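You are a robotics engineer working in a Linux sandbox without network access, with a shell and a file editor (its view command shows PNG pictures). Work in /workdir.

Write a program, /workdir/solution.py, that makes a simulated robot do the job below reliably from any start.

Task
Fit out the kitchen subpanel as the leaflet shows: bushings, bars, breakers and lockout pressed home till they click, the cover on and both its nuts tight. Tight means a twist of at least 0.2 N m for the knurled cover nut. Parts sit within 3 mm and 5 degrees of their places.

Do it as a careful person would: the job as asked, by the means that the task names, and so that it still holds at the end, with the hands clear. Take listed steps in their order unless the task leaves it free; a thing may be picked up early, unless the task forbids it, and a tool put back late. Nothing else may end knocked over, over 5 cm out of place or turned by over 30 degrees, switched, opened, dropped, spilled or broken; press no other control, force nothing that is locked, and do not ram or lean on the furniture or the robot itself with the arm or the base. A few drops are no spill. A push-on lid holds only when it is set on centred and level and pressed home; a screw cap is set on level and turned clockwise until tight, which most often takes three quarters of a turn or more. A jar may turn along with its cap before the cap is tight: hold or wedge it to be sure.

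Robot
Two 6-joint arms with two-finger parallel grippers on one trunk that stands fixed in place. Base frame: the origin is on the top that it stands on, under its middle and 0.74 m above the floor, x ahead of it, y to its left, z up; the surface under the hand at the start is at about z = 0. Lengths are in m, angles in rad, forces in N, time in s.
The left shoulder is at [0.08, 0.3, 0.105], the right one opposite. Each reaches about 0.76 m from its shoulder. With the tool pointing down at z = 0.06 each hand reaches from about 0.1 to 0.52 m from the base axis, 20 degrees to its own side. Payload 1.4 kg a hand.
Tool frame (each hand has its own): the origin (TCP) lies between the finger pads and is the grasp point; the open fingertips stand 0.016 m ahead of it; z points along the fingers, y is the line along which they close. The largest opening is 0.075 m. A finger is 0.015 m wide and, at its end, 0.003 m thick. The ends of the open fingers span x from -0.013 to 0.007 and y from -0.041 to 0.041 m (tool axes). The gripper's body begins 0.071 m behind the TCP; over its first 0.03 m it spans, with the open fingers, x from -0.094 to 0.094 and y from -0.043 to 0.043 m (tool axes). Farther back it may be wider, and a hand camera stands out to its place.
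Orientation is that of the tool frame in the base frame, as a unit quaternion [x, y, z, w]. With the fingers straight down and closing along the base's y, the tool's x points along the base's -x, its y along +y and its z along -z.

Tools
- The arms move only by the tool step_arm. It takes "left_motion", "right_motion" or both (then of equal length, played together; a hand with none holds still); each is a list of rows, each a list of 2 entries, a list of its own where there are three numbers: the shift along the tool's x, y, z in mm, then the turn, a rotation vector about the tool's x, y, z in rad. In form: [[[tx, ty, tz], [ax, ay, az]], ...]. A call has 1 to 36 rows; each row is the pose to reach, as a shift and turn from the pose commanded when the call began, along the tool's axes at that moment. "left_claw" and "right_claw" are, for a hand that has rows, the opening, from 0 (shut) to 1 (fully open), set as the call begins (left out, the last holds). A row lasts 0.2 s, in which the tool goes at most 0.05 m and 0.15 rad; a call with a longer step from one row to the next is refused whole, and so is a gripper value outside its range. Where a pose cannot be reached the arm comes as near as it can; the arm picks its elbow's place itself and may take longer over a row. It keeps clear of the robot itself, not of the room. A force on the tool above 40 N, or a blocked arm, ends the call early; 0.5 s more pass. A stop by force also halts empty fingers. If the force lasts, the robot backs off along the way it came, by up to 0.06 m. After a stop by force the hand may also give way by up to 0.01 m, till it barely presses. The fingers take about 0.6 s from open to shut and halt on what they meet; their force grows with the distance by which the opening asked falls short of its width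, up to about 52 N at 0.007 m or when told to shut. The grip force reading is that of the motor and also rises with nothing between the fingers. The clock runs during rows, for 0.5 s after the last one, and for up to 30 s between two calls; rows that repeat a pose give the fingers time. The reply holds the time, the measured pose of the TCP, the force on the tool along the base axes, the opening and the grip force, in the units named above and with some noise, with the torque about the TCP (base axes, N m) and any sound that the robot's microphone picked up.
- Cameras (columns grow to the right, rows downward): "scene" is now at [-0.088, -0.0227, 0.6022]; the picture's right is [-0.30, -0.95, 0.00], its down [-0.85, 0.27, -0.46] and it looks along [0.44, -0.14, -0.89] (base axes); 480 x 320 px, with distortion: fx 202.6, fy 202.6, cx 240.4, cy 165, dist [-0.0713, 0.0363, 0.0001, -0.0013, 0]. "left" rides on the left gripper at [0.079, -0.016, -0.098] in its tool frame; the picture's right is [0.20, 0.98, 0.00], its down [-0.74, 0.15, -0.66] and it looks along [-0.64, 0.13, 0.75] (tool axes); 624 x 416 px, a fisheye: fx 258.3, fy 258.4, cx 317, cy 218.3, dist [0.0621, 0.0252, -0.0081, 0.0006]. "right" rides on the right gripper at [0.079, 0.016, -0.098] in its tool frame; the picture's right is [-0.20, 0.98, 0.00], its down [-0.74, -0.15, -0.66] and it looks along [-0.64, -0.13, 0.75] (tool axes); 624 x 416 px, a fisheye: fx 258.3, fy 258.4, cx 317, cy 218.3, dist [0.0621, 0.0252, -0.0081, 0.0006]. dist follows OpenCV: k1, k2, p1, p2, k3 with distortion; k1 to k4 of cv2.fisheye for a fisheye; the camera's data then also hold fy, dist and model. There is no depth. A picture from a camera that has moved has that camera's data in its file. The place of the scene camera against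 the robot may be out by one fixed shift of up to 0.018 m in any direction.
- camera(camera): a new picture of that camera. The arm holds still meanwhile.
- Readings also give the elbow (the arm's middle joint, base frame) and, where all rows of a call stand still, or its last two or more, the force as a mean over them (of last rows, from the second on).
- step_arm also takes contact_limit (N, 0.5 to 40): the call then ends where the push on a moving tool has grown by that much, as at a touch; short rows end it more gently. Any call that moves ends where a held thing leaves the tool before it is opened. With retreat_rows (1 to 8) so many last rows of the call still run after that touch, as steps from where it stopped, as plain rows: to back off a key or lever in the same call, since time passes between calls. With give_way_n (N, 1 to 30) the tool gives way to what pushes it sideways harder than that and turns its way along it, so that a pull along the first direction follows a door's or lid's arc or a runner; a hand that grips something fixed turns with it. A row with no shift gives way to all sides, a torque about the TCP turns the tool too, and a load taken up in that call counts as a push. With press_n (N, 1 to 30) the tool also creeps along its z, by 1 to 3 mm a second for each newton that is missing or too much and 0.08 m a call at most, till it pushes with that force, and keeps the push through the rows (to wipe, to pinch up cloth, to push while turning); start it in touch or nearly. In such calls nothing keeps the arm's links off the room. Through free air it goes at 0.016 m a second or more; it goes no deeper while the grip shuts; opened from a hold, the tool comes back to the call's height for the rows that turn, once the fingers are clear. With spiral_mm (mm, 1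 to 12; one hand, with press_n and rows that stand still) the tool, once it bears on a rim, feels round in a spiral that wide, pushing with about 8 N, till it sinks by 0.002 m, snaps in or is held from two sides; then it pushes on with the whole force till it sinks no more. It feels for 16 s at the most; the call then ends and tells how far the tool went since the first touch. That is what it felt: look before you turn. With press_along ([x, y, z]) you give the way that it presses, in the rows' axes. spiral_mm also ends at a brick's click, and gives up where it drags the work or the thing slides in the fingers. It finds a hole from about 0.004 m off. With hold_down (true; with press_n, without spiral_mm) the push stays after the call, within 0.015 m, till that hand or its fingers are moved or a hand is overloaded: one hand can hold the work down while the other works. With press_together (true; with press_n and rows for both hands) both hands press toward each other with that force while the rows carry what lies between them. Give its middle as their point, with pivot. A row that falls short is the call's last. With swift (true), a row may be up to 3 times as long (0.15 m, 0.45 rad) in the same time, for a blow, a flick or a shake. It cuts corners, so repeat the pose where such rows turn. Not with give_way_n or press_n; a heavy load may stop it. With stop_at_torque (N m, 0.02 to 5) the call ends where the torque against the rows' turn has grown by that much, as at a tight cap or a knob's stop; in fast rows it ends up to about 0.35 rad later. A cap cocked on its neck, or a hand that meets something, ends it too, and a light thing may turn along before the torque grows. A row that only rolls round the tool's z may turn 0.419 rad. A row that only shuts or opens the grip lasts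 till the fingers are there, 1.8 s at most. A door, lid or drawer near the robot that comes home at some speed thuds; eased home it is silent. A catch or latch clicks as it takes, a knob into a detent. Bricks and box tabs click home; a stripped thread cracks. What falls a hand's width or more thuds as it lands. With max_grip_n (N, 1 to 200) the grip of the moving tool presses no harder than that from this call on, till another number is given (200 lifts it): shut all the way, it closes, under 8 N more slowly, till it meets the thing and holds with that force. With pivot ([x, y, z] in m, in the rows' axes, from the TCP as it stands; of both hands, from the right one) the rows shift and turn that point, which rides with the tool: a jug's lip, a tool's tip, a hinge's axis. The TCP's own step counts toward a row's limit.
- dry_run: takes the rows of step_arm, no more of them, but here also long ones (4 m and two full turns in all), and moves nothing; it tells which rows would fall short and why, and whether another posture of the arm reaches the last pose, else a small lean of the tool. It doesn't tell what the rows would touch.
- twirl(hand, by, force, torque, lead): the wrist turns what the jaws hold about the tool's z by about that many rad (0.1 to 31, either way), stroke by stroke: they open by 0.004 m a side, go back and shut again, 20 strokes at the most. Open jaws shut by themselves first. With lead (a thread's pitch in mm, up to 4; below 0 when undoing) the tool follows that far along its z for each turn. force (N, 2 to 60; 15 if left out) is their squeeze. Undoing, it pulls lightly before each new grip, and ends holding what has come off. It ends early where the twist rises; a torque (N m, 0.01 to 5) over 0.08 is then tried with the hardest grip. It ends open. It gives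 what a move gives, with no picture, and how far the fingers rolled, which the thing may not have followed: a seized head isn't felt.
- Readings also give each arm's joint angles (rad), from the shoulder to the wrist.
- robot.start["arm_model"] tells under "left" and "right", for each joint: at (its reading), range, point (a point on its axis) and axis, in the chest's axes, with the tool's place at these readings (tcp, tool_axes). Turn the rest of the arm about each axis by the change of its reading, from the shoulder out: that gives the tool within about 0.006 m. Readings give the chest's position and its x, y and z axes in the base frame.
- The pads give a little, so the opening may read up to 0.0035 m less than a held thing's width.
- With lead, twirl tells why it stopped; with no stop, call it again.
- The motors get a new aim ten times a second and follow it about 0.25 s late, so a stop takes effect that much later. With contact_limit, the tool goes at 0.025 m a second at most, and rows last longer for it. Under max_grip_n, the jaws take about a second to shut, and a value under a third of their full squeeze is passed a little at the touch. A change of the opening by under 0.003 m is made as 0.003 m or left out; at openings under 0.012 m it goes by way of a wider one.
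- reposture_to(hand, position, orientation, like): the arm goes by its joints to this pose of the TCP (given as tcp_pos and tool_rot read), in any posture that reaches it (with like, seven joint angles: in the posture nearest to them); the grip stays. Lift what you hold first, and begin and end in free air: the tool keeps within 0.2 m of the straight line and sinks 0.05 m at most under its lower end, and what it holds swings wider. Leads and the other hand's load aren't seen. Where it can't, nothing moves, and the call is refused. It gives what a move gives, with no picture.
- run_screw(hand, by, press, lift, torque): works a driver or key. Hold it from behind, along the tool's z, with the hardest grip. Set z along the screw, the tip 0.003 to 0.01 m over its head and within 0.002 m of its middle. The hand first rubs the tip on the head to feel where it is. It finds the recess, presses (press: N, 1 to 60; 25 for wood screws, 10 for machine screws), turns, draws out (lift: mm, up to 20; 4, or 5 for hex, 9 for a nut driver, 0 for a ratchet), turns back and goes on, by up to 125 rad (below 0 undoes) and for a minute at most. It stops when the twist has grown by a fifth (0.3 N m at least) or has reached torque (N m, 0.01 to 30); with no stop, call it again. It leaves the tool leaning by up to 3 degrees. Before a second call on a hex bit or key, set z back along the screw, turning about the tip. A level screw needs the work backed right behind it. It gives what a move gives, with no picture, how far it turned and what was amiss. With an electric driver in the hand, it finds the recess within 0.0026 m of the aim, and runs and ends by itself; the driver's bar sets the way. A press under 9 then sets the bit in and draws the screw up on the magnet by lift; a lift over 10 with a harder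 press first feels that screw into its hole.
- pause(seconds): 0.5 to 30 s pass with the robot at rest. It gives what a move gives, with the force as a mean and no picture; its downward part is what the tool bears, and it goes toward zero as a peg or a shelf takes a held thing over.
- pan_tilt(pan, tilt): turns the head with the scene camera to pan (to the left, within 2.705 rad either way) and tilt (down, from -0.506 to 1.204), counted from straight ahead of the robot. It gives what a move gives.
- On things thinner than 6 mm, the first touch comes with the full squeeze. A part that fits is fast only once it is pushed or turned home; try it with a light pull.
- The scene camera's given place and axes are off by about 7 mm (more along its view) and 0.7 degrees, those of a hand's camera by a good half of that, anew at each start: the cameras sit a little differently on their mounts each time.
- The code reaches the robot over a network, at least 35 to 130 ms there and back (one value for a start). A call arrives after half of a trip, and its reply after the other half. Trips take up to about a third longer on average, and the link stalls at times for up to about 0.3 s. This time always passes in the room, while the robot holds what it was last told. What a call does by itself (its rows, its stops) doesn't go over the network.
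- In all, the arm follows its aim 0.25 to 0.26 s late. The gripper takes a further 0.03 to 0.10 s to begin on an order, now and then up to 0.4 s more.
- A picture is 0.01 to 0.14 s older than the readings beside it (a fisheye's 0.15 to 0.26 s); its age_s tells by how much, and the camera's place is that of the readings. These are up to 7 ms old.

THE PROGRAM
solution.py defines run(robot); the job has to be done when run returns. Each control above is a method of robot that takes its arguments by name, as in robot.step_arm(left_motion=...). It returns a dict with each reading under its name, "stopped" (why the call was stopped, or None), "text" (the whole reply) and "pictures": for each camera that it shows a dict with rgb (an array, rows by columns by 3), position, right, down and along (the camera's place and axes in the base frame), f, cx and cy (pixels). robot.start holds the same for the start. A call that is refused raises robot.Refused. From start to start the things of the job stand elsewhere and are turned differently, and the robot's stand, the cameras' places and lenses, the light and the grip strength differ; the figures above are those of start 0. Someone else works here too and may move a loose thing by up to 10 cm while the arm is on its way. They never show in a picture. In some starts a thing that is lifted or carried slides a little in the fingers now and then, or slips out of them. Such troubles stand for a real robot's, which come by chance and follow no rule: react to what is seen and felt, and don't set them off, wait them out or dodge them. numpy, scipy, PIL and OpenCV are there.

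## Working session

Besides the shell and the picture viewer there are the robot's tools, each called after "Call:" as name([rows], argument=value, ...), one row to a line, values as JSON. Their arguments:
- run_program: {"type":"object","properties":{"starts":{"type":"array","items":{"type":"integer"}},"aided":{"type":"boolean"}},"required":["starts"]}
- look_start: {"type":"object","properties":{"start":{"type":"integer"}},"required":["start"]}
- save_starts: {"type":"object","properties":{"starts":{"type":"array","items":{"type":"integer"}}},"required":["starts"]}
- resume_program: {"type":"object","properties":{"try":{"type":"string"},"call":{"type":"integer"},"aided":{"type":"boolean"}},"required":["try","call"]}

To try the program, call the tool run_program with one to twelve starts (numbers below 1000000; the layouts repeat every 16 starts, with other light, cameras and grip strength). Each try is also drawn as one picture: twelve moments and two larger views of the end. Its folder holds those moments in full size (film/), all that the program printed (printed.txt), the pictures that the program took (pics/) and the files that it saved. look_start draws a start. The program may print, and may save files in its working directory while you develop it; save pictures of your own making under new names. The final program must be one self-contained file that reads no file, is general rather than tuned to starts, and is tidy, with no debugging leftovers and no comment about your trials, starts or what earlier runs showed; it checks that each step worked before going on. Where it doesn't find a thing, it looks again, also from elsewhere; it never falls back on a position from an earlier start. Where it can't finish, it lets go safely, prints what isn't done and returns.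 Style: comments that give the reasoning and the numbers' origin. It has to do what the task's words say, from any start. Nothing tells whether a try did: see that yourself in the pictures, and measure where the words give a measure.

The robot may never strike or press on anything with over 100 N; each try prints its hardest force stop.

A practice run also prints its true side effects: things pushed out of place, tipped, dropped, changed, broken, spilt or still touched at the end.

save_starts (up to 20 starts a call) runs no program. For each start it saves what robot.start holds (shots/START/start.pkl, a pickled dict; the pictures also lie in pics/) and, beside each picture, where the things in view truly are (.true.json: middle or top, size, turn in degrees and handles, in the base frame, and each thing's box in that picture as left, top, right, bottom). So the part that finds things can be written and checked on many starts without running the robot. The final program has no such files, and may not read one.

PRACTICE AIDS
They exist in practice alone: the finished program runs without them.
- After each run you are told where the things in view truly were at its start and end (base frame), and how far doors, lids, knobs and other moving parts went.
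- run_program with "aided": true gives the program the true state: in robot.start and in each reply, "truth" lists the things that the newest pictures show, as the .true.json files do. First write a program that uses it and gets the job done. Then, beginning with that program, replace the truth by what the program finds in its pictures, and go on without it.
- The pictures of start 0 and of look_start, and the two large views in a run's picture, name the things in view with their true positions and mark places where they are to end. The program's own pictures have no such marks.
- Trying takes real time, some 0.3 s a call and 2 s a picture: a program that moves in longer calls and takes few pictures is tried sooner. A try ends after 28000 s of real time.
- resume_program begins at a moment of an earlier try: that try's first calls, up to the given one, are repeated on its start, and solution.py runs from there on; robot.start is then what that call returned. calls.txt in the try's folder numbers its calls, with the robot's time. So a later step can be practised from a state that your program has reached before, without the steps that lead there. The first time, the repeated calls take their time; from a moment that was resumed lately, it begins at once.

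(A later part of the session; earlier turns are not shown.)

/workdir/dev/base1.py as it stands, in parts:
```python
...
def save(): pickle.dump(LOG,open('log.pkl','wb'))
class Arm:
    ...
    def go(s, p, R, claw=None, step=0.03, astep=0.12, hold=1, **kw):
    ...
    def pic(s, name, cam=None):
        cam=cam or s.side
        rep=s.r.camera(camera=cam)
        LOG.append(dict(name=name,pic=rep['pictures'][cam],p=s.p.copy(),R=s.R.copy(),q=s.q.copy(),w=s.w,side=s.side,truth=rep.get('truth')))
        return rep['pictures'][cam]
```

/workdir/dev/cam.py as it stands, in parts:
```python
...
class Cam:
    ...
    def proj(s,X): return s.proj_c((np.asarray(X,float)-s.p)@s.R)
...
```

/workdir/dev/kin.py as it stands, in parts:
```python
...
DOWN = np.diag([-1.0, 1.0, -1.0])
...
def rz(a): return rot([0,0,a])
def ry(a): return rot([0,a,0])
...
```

Call:
run_program(starts=[0])

```text
start 0: the program ran to its end; ended at 30 s after 26 calls; force stops 0; side effects: none; picture: runs/004_start0/film.png
truly, at the start (base frame, m): subpanel cover middle [0.284, 0.178, 0.015], turned -111.0 degrees; cable bushing middle [0.182, -0.287, 0.011], turned -65.0 degrees; cable bushing middle [0.152, -0.374, 0.011], turned -94.0 degrees; cable bushing middle [0.175, -0.453, 0.011], turned -76.0 degrees; cable bushing middle [0.244, -0.588, 0.011], turned -120.0 degrees; white neutral bar middle [0.464, 0.069, 0.011], turned -77.0 degrees; green ground bar middle [0.568, 0.144, 0.011], turned -119.0 degrees; wide main breaker middle [0.425, -0.367, 0.034], turned -106.0 degrees; yellow topped breaker middle [0.326, -0.487, 0.034], turned -91.0 degrees; blue topped breaker middle [0.315, -0.335, 0.034], turned -105.0 degrees; white topped breaker middle [0.501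, -0.511, 0.034], turned -99.0 degrees; yellow topped breaker middle [0.453, -0.45, 0.034], turned -99.0 degrees; yellow topped breaker middle [0.432, -0.569, 0.034], turned -78.0 degrees; blue topped breaker middle [0.314, -0.416, 0.034], turned -86.0 degrees; knurled cover nut middle [0.58, 0.051, 0.007], turned -98.0 degrees; knurled cover nut middle [0.652, 0.069, 0.007], turned -125.0 degrees
truly, at the end (base frame, m): subpanel cover middle [0.284, 0.178, 0.015], turned -111.0 degrees; cable bushing middle [0.182, -0.287, 0.011], turned -65.0 degrees; cable bushing middle [0.152, -0.374, 0.011], turned -94.0 degrees; cable bushing middle [0.175, -0.453, 0.011], turned -76.0 degrees; cable bushing middle [0.244, -0.588, 0.011], turned -120.0 degrees; white neutral bar middle [0.464, 0.069, 0.011], turned -77.0 degrees; green ground bar middle [0.568, 0.144, 0.011], turned -119.0 degrees; wide main breaker middle [0.425, -0.367, 0.034], turned -106.0 degrees; yellow topped breaker middle [0.326, -0.487, 0.034], turned -91.0 degrees; blue topped breaker middle [0.315, -0.335, 0.034], turned -105.0 degrees; white topped breaker middle [0.501, -0.511, 0.034], turned -99.0 degrees; yellow topped breaker middle [0.453, -0.45, 0.034], turned -99.0 degrees; yellow topped breaker middle [0.432, -0.569, 0.034], turned -78.0 degrees; blue topped breaker middle [0.314, -0.416, 0.034], turned -86.0 degrees; knurled cover nut middle [0.58, 0.051, 0.007], turned -98.0 degrees; knurled cover nut middle [0.652, 0.069, 0.007], turned -125.0 degrees
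-1.4 -0.4 -1.4] rot [0.05 0.42 0.16] F [ 2.3 -0.2  2. ] w 0.0751 stop None t 6.3 ["right joints allow a turn about the tool's z of: [2.094, -2.094]"]
right cmd [ 0.6134 -0.36    0.265 ] err [-0.   0.8  0.9] rot [ 0.06 -0.45 -0.36] F [-6.1  0.7 -3.4] w 0.0751 stop None t 8.4 ["right joints allow a turn about the tool's z of: [2.094, -1.92]"]
right cmd [ 0.6134 -0.26    0.265 ] err [-1.1  0.6  2.4] rot [-0.17 -0.35  0.56] F [-5.1  0.  -2.1] w 0.0751 stop None t 10.2 ["right joints allow a turn about the tool's z of: [1.92, -2.094]"]
right cmd [ 0.6134 -0.17    0.265 ] err [-0.4  2.8  1.2] rot [-0.02 -0.35  0.51] F [-5.5 -1.3 -5.6] w 0.0751 stop None t 11.9 ["right joints allow a turn about the tool's z of: [1.92, -2.269]"]
UNREACHABLE [ 0.6134 -0.07    0.265 ] -9
right cmd [ 0.5742 -0.07    0.195 ] err [-1.5  1.9  0.2] rot [-0.17  0.07  0.56] F [0.4 0.7 2.9] w 0.0751 stop None t 14.0 ["right joints allow a turn about the tool's z of: [1.745, -2.443]"]
right cmd [ 0.5742 -0.17    0.195 ] err [-0.2  1.7 -0.8] rot [-0.05  0.42 -0.16] F [3.6 1.8 2.3] w 0.0751 stop None t 15.8 ["right joints allow a turn about the tool's z of: [1.92, -2.269]"]
right cmd [ 0.5742 -0.26    0.195 ] err [-0.4  2.1 -2.6] rot [ 0.06  0.42 -0.36] F [4.6 0.6 1.7] w 0.0751 stop None t 17.4 ["right joints allow a turn about the tool's z of: [1.92, -2.094]"]
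right cmd [ 0.5742 -0.36    0.195 ] err [-1.3  1.8 -2.4] rot [ 0.11  0.07 -0.2 ] F [-3.8  1.7 -1.9] w 0.0751 stop None t 19.2 ["right joints allow a turn about the tool's z of: [2.094, -1.92]"]
right cmd [ 0.5378 -0.34    0.13  ] err [-0.2  1.5 -4. ] rot [-0.06  0.42  0.36] F [ 4.1 -0.6  1.7] w 0.0751 stop None t 20.9 ["right joints allow a turn about the tool's z of: [2.094, -1.92]"]
right cmd [ 0.5378 -0.2     0.13  ] err [-0.7  1.6  2. ] rot [-0.02 -0.45  0.51] F [-4.  -0.5 -1.2] w 0.0751 stop None t 22.9 ["right joints allow a turn about the tool's z of: [1.92, -2.269]"]
right cmd [ 0.5378 -0.07    0.13  ] err [-0.4  0.1  0.9] rot [ 0.08 -0.19  0.57] F [-3.7 -2.7 -0.2] w 0.0751 stop None t 24.9 ["right joints allow a turn about the tool's z of: [1.745, -2.443]"]
right cmd [ 0.46 -0.2   0.25] err [ 3.1 -1.2 -1. ] rot [ 0.11 -0.19 -0.2 ] F [ 0.5  0.9 -2.3] w 0.0751 stop None t 27.3 ["right joints allow a turn about the tool's z of: [1.92, -2.269]"]
right cmd [ 0.3   -0.2    0.165] err [0.8 0.8 0.1] rot [-0.34 -0.34  0.34] F [-2.9 -0.7 -1.4] w 0.0751 stop None t 30.0 ["right joints allow a turn about the tool's z of: [1.745, -2.443]"]
```

```bash
cd /workdir; ls runs/004_start0/pics/*right.png; cat > tmp/t.py <<'EOF'
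import sys; sys.path.insert(0,'dev')
from cam import *
import pickle
log=pickle.load(open('runs/004_start0/log.pkl','rb'))
# rectify to the leaflet plane
O=np.array([0.507,0.0,0.0]); ex=np.array([0,-1,0.]); ey=np.array([0.145,0,0.256]); ey/=np.linalg.norm(ey)
out=[]
for e in log:
    c=Cam(e['pic'])
    im=e['pic']['rgb'][::-1,::-1,::-1][205:,110:500]
    im=cv2.resize(im,None,fx=2.4,fy=2.4,interpolation=cv2.INTER_LANCZOS4)
    out.append(im); print(e['name'])
cv2.imwrite('tmp/a.png',np.vstack([np.hstack([out[2],out[0]]),np.hstack([out[4],out[6]]),np.hstack([out[10],out[8]])]))
EOF
python3 tmp/t.py
```

```text
runs/004_start0/pics/000_right.png
runs/004_start0/pics/006_right.png
runs/004_start0/pics/008_right.png
runs/004_start0/pics/011_right.png
runs/004_start0/pics/012_right.png
runs/004_start0/pics/014_right.png
runs/004_start0/pics/016_right.png
runs/004_start0/pics/019_right.png
runs/004_start0/pics/021_right.png
runs/004_start0/pics/023_right.png
runs/004_start0/pics/026_right.png
runs/004_start0/pics/028_right.png
leaf-0.36_0.265
leaf-0.26_0.265
leaf-0.17_0.265
leaf-0.07_0.265
leaf-0.07_0.195
leaf-0.17_0.195
leaf-0.26_0.195
leaf-0.36_0.195
leaf-0.34_0.13
leaf-0.2_0.13
leaf-0.07_0.13
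```

View /workdir/tmp/a.png

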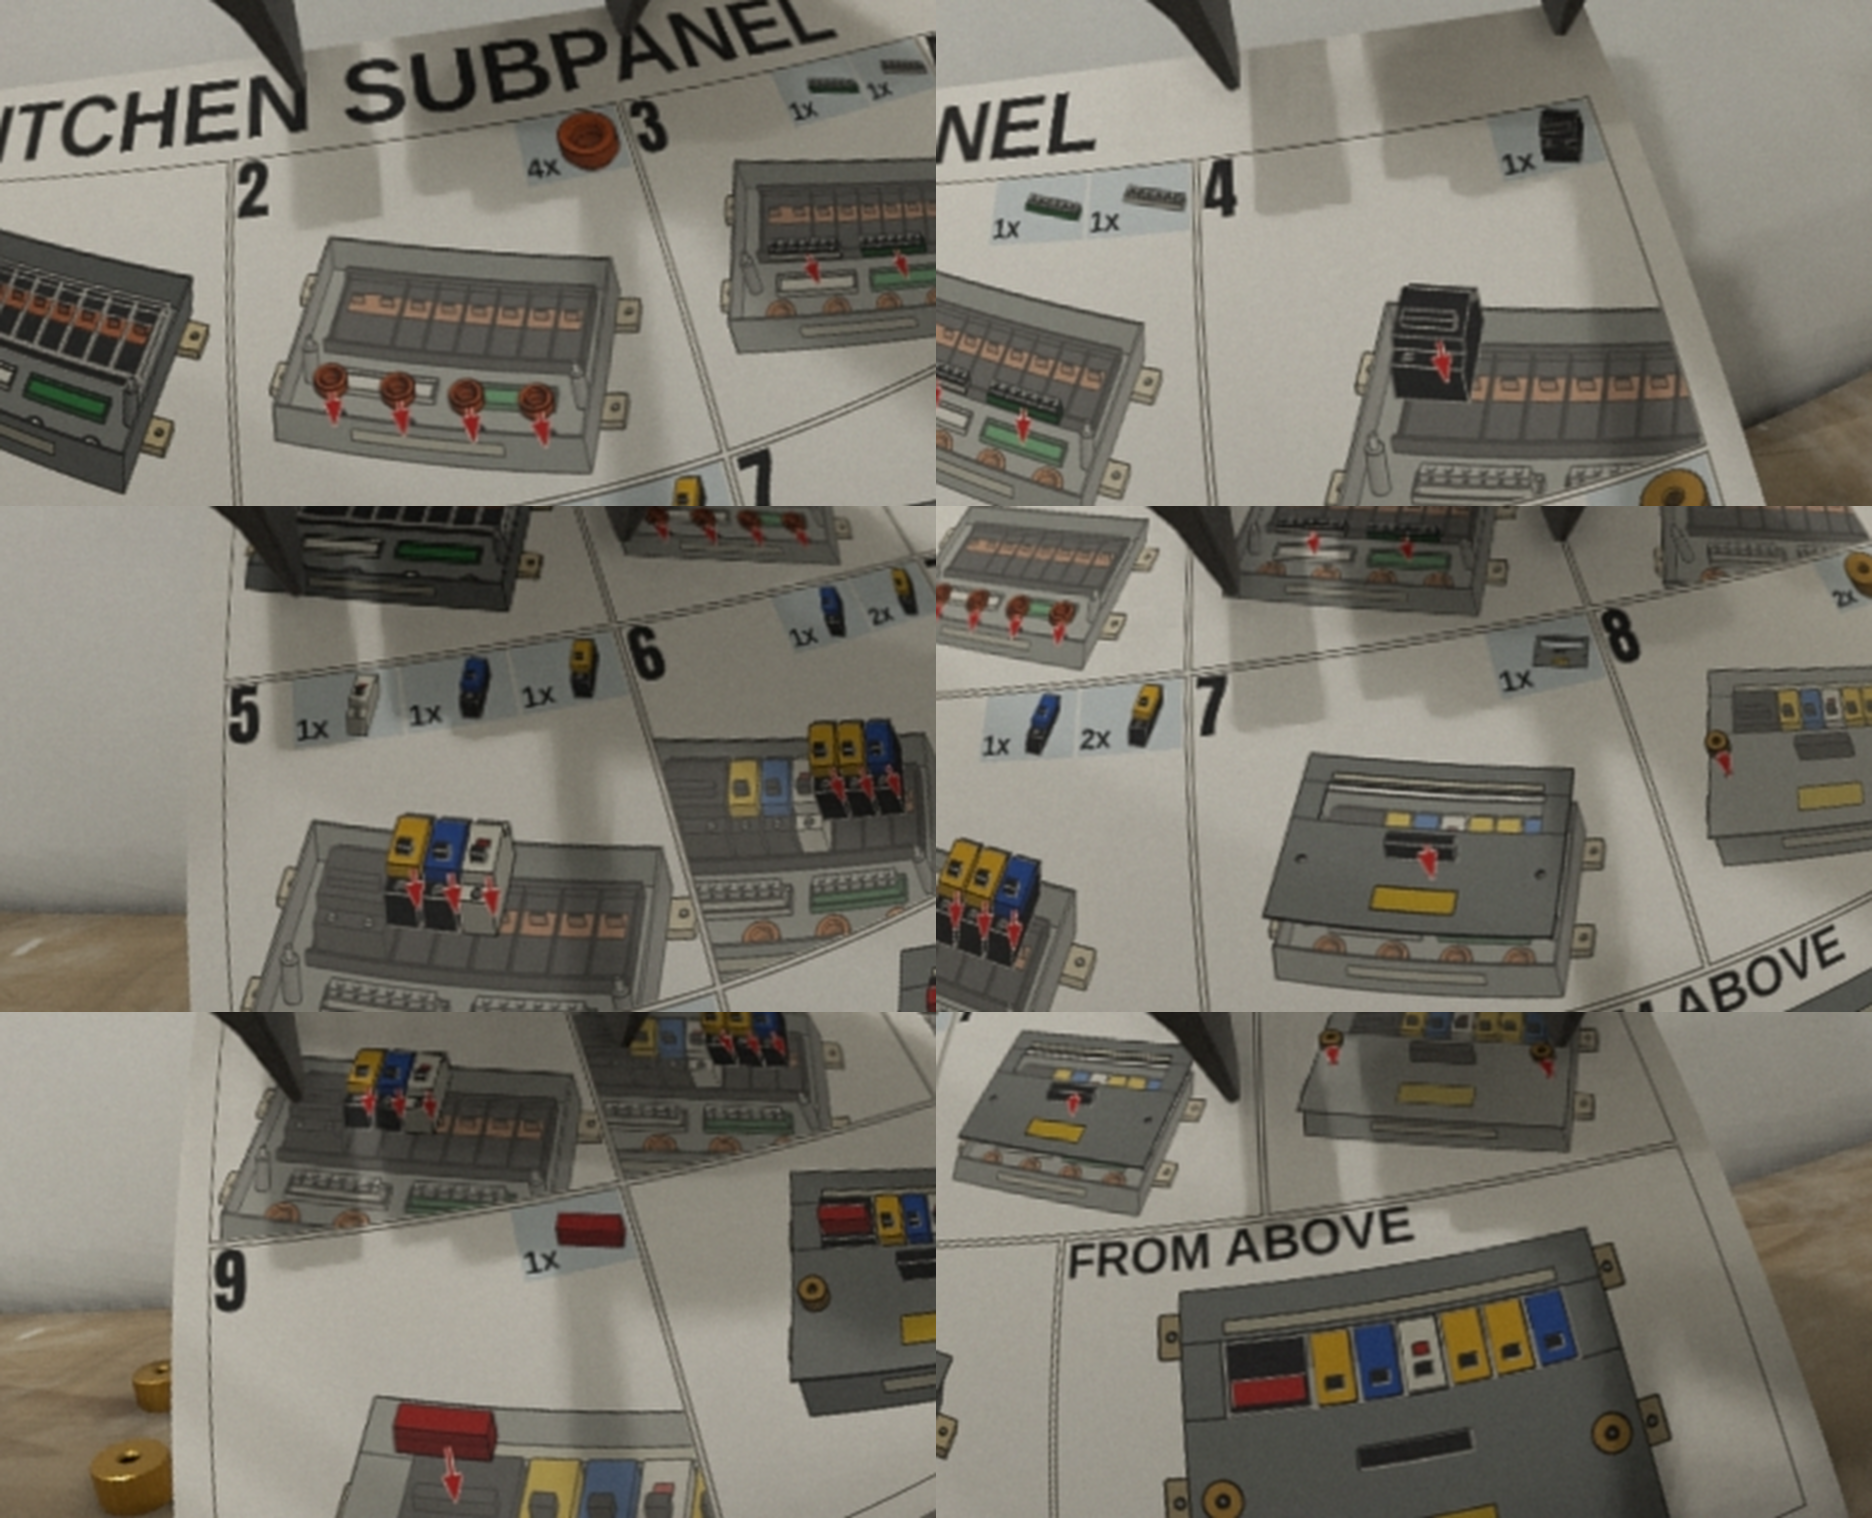

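```bash
cd /workdir; cat > dev/e3.py <<'EOF'
def run(robot):
    A=Arm(robot,'right'); L=Arm(robot,'left'); A.verbose=L.verbose=False
    def view(a,p,yaw,tilt,name):
        r=a.go(p,rz(yaw)@ry(-tilt)@DOWN,hold=2)
        if r is not None: a.pic(name)
    view(A,[0.22,-0.53,0.15],0,0,'lock')
    view(A,[0.22,-0.55,0.06],0,0,'lock')
    view(A,[0.17,-0.55,0.05],0,0.2,'lock')
    view(A,[0.20,-0.53,0.05],-0.8,0.3,'lock')
    view(A,[0.20,-0.45,0.05],-0.8,0.1,'bush')
    view(A,[0.20,-0.42,0.04],-0.3,0.5,'bush')
    view(A,[0.22,-0.45,0.12],0,0,'bush')
    view(A,[0.33,-0.48,0.11],0,0,'brk')
    view(A,[0.36,-0.45,0.10],0,0.2,'brk')
    view(A,[0.33,-0.50,0.10],-0.9,0.3,'brk')
    view(A,[0.35,-0.46,0.11],0.9,0.0,'brk')
    view(A,[0.44,-0.37,0.11],0,0.1,'main')
    view(A,[0.45,-0.40,0.11],-0.7,0.3,'main')
    view(A,[0.47,-0.37,0.11],0.7,0.3,'main')
    view(A,[0.52,-0.51,0.11],0,0.35,'white')
    view(A,[0.52,-0.53,0.11],-0.8,0.45,'white')
    view(A,[0.42,-0.35,0.15],0,0.2,'box')
    view(A,[0.42,-0.2,0.17],0,0.15,'box')
    view(A,[0.44,-0.16,0.14],0,0.15,'box')
    view(A,[0.42,-0.2,0.10],0,0.0,'box')
    view(A,[0.42,-0.12,0.08],0,0.0,'box')
    view(A,[0.35,-0.12,0.08],0,0.0,'box')
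    view(A,[0.35,-0.2,0.08],0,0.0,'box')
    view(A,[0.30,-0.17,0.08],0,0.0,'box')
    view(A,[0.36,-0.12,0.14],0.8,0.1,'box')
    view(A,[0.36,-0.08,0.13],1.5,0.2,'box')
    view(A,[0.36,-0.2,0.15],0,0.0,'box')
    view(A,[0.38,-0.22,0.14],-0.8,0.05,'box')
    view(A,[0.36,-0.24,0.13],-1.5,0.05,'box')
    view(A,[0.34,-0.18,0.09],-1.5,0.0,'box')
    view(A,[0.36,-0.2,0.15],0,0.0,'box')
    view(A,[0.25,-0.4,0.16],0,0.0,'box')
    view(L,[0.36,0.2,0.15],0,0.0,'cover')
    view(L,[0.34,0.18,0.17],-0.4,0.1,'cover')
    view(L,[0.30,0.18,0.08],-0.4,0.0,'cover')
    view(L,[0.30,0.13,0.10],-1.4,0.0,'cover')
    view(L,[0.28,0.1,0.15],-1.7,0.1,'cover')
    view(L,[0.47,0.07,0.08],-0.4,0.4,'bar')
    view(L,[0.48,0.07,0.05],0.2,0.4,'bar')
    view(L,[0.48,0.07,0.05],-1.2,0.4,'bar')
    view(L,[0.58,0.14,0.06],-0.4,0.6,'bar')
    view(L,[0.60,0.07,0.06],-0.4,0.8,'nut')
    view(L,[0.45,0.15,0.15],-0.4,0.4,'nut')
    save()
EOF
cat dev/kin.py dev/base1.py dev/e3.py > solution.py
cat > tmp/t.py <<'EOF'
import sys; sys.path.insert(0,'dev')
from cam import *
import pickle,json
out=[]
for s in range(16):
    d=pickle.load(open(f'shots/{s}/start.pkl','rb')); c=Cam(d['pictures']['scene'])
    t=json.load(open(f'shots/{s}/pics/000_scene.true.json'))
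    y0=-0.42 if s==6 else -0.33
    u,v=np.meshgrid(np.linspace(0.12,-0.12,240),np.linspace(0.13,-0.02,150))
    X=np.stack([0.53+v*0.5,y0+u,v*0.866],-1); m=c.proj(X).astype(np.float32)
    out.append(cv2.remap(c.rgb[...,::-1],m[...,0],m[...,1],cv2.INTER_CUBIC))
cv2.imwrite('tmp/a.png',cv2.resize(np.vstack([np.hstack(out[i:i+4]) for i in range(0,16,4)]),None,fx=1.4,fy=1.4))
EOF
python3 tmp/t.py
```

```text
(no output)
```

View /workdir/tmp/a.png

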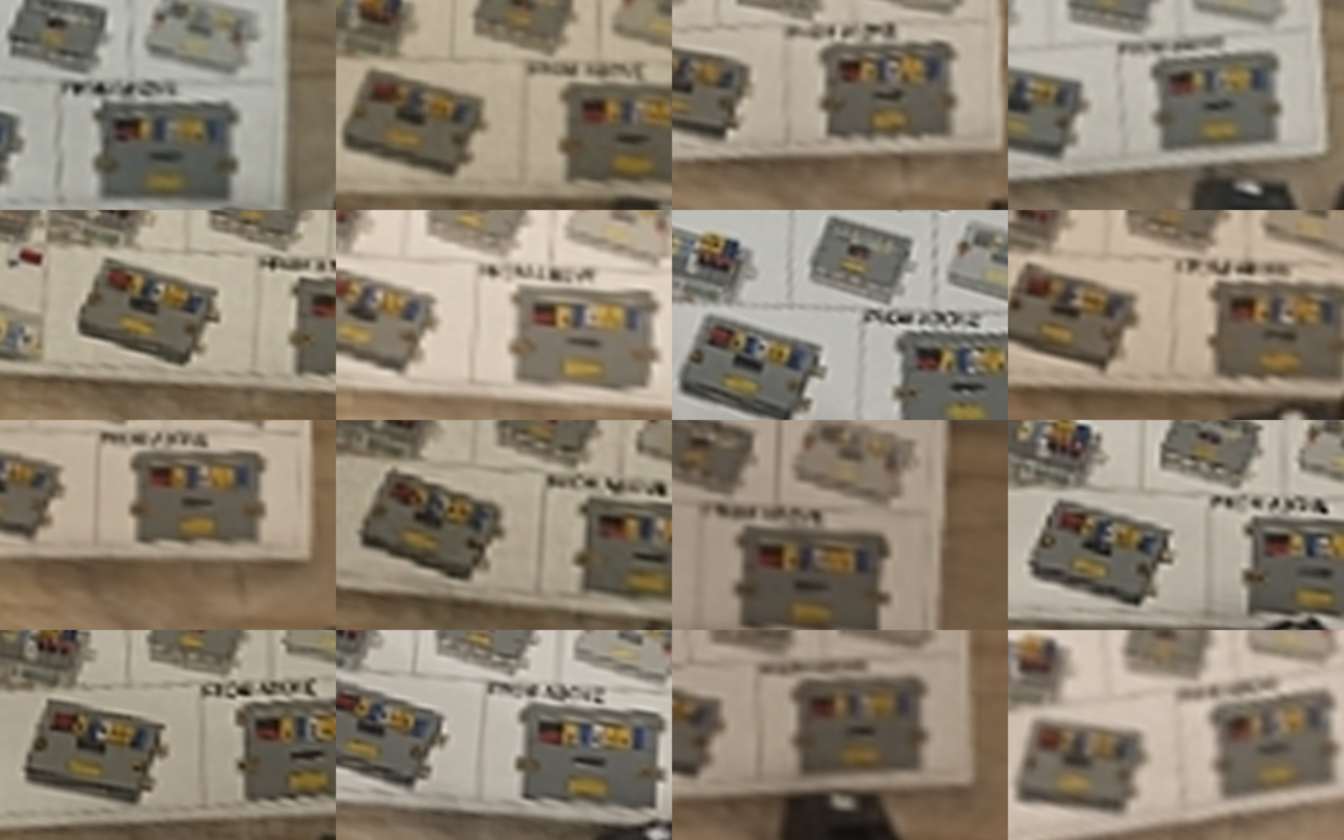

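Call:
run_program(starts=[0], aided=true)

```text
start 0: the program ran to its end; ended at 104 s after 86 calls; force stops 0; side effects: none; picture: runs/005_start0/film.png
truly, at the start (base frame, m): subpanel cover middle [0.284, 0.178, 0.015], turned -111.0 degrees; cable bushing middle [0.182, -0.287, 0.011], turned -65.0 degrees; cable bushing middle [0.152, -0.374, 0.011], turned -94.0 degrees; cable bushing middle [0.175, -0.453, 0.011], turned -76.0 degrees; cable bushing middle [0.244, -0.588, 0.011], turned -120.0 degrees; white neutral bar middle [0.464, 0.069, 0.011], turned -77.0 degrees; green ground bar middle [0.568, 0.144, 0.011], turned -119.0 degrees; wide main breaker middle [0.425, -0.367, 0.034], turned -106.0 degrees; yellow topped breaker middle [0.326, -0.487, 0.034], turned -91.0 degrees; blue topped breaker middle [0.315, -0.335, 0.034], turned -105.0 degrees; white topped breaker middle [0.501, -0.511, 0.034], turned -99.0 degrees; yellow topped breaker middle [0.453, -0.45, 0.034], turned -99.0 degrees; yellow topped breaker middle [0.432, -0.569, 0.034], turned -78.0 degrees; blue topped breaker middle [0.314, -0.416, 0.034], turned -86.0 degrees; knurled cover nut middle [0.58, 0.051, 0.007], turned -98.0 degrees; knurled cover nut middle [0.652, 0.069, 0.007], turned -125.0 degrees
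truly, at the end (base frame, m): subpanel cover middle [0.284, 0.178, 0.015], turned -111.0 degrees; cable bushing middle [0.182, -0.287, 0.011], turned -65.0 degrees; cable bushing middle [0.152, -0.374, 0.011], turned -94.0 degrees; cable bushing middle [0.175, -0.453, 0.011], turned -76.0 degrees; cable bushing middle [0.244, -0.588, 0.011], turned -120.0 degrees; white neutral bar middle [0.464, 0.069, 0.011], turned -77.0 degrees; green ground bar middle [0.568, 0.144, 0.011], turned -119.0 degrees; wide main breaker middle [0.425, -0.367, 0.034], turned -106.0 degrees; yellow topped breaker middle [0.326, -0.487, 0.034], turned -91.0 degrees; blue topped breaker middle [0.315, -0.335, 0.034], turned -105.0 degrees; white topped breaker middle [0.501, -0.511, 0.034], turned -99.0 degrees; yellow topped breaker middle [0.453, -0.45, 0.034], turned -99.0 degrees; yellow topped breaker middle [0.432, -0.569, 0.034], turned -78.0 degrees; blue topped breaker middle [0.314, -0.416, 0.034], turned -86.0 degrees; knurled cover nut middle [0.58, 0.051, 0.007], turned -98.0 degrees; knurled cover nut middle [0.652, 0.069, 0.007], turned -125.0 degrees
```

```bash
cd /workdir; cat runs/005_start0/printed.txt; cat > dev/show.py <<'EOF'
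import sys,cv2,numpy as np,pickle
# show.py log out cols scale crop(x0,y0,x1,y1 in upright picture) idx...
log=pickle.load(open(sys.argv[1],'rb')); out=sys.argv[2]; cols=int(sys.argv[3]); sc=float(sys.argv[4]); x0,y0,x1,y1=map(int,sys.argv[5].split(','))
ims=[]
for i in map(int,sys.argv[6:]):
    e=log[i]; im=e['pic']['rgb'][...,::-1]
    if e['pic']['model']=='fisheye': im=im[::-1,::-1]
    im=cv2.resize(im[y0:y1,x0:x1],None,fx=sc,fy=sc,interpolation=cv2.INTER_CUBIC if sc>1 else cv2.INTER_AREA)
    cv2.putText(im,f"{i} {e['name']}",(4,14),0,0.5,(0,255,255),1); ims.append(im)
h=max(i.shape[0] for i in ims); w=max(i.shape[1] for i in ims)
ims=[cv2.copyMakeBorder(i,0,h-i.shape[0],0,w-i.shape[1],0) for i in ims]
while len(ims)%cols: ims.append(np.zeros_like(ims[0]))
cv2.imwrite(out,np.vstack([np.hstack(ims[i:i+cols]) for i in range(0,len(ims),cols)]))
EOF
python3 dev/show.py runs/005_start0/log.pkl tmp/a.png 4 1.1 90,120,520,416 1 2 3 4 5 7 8 9 10 11 12 13 14 15 38 41;python3 dev/show.py runs/005_start0/log.pkl tmp/b.png 3 1 0,0,624,416 17 18 19 20 21 22 25 28 29
```

```text
(no output)
```

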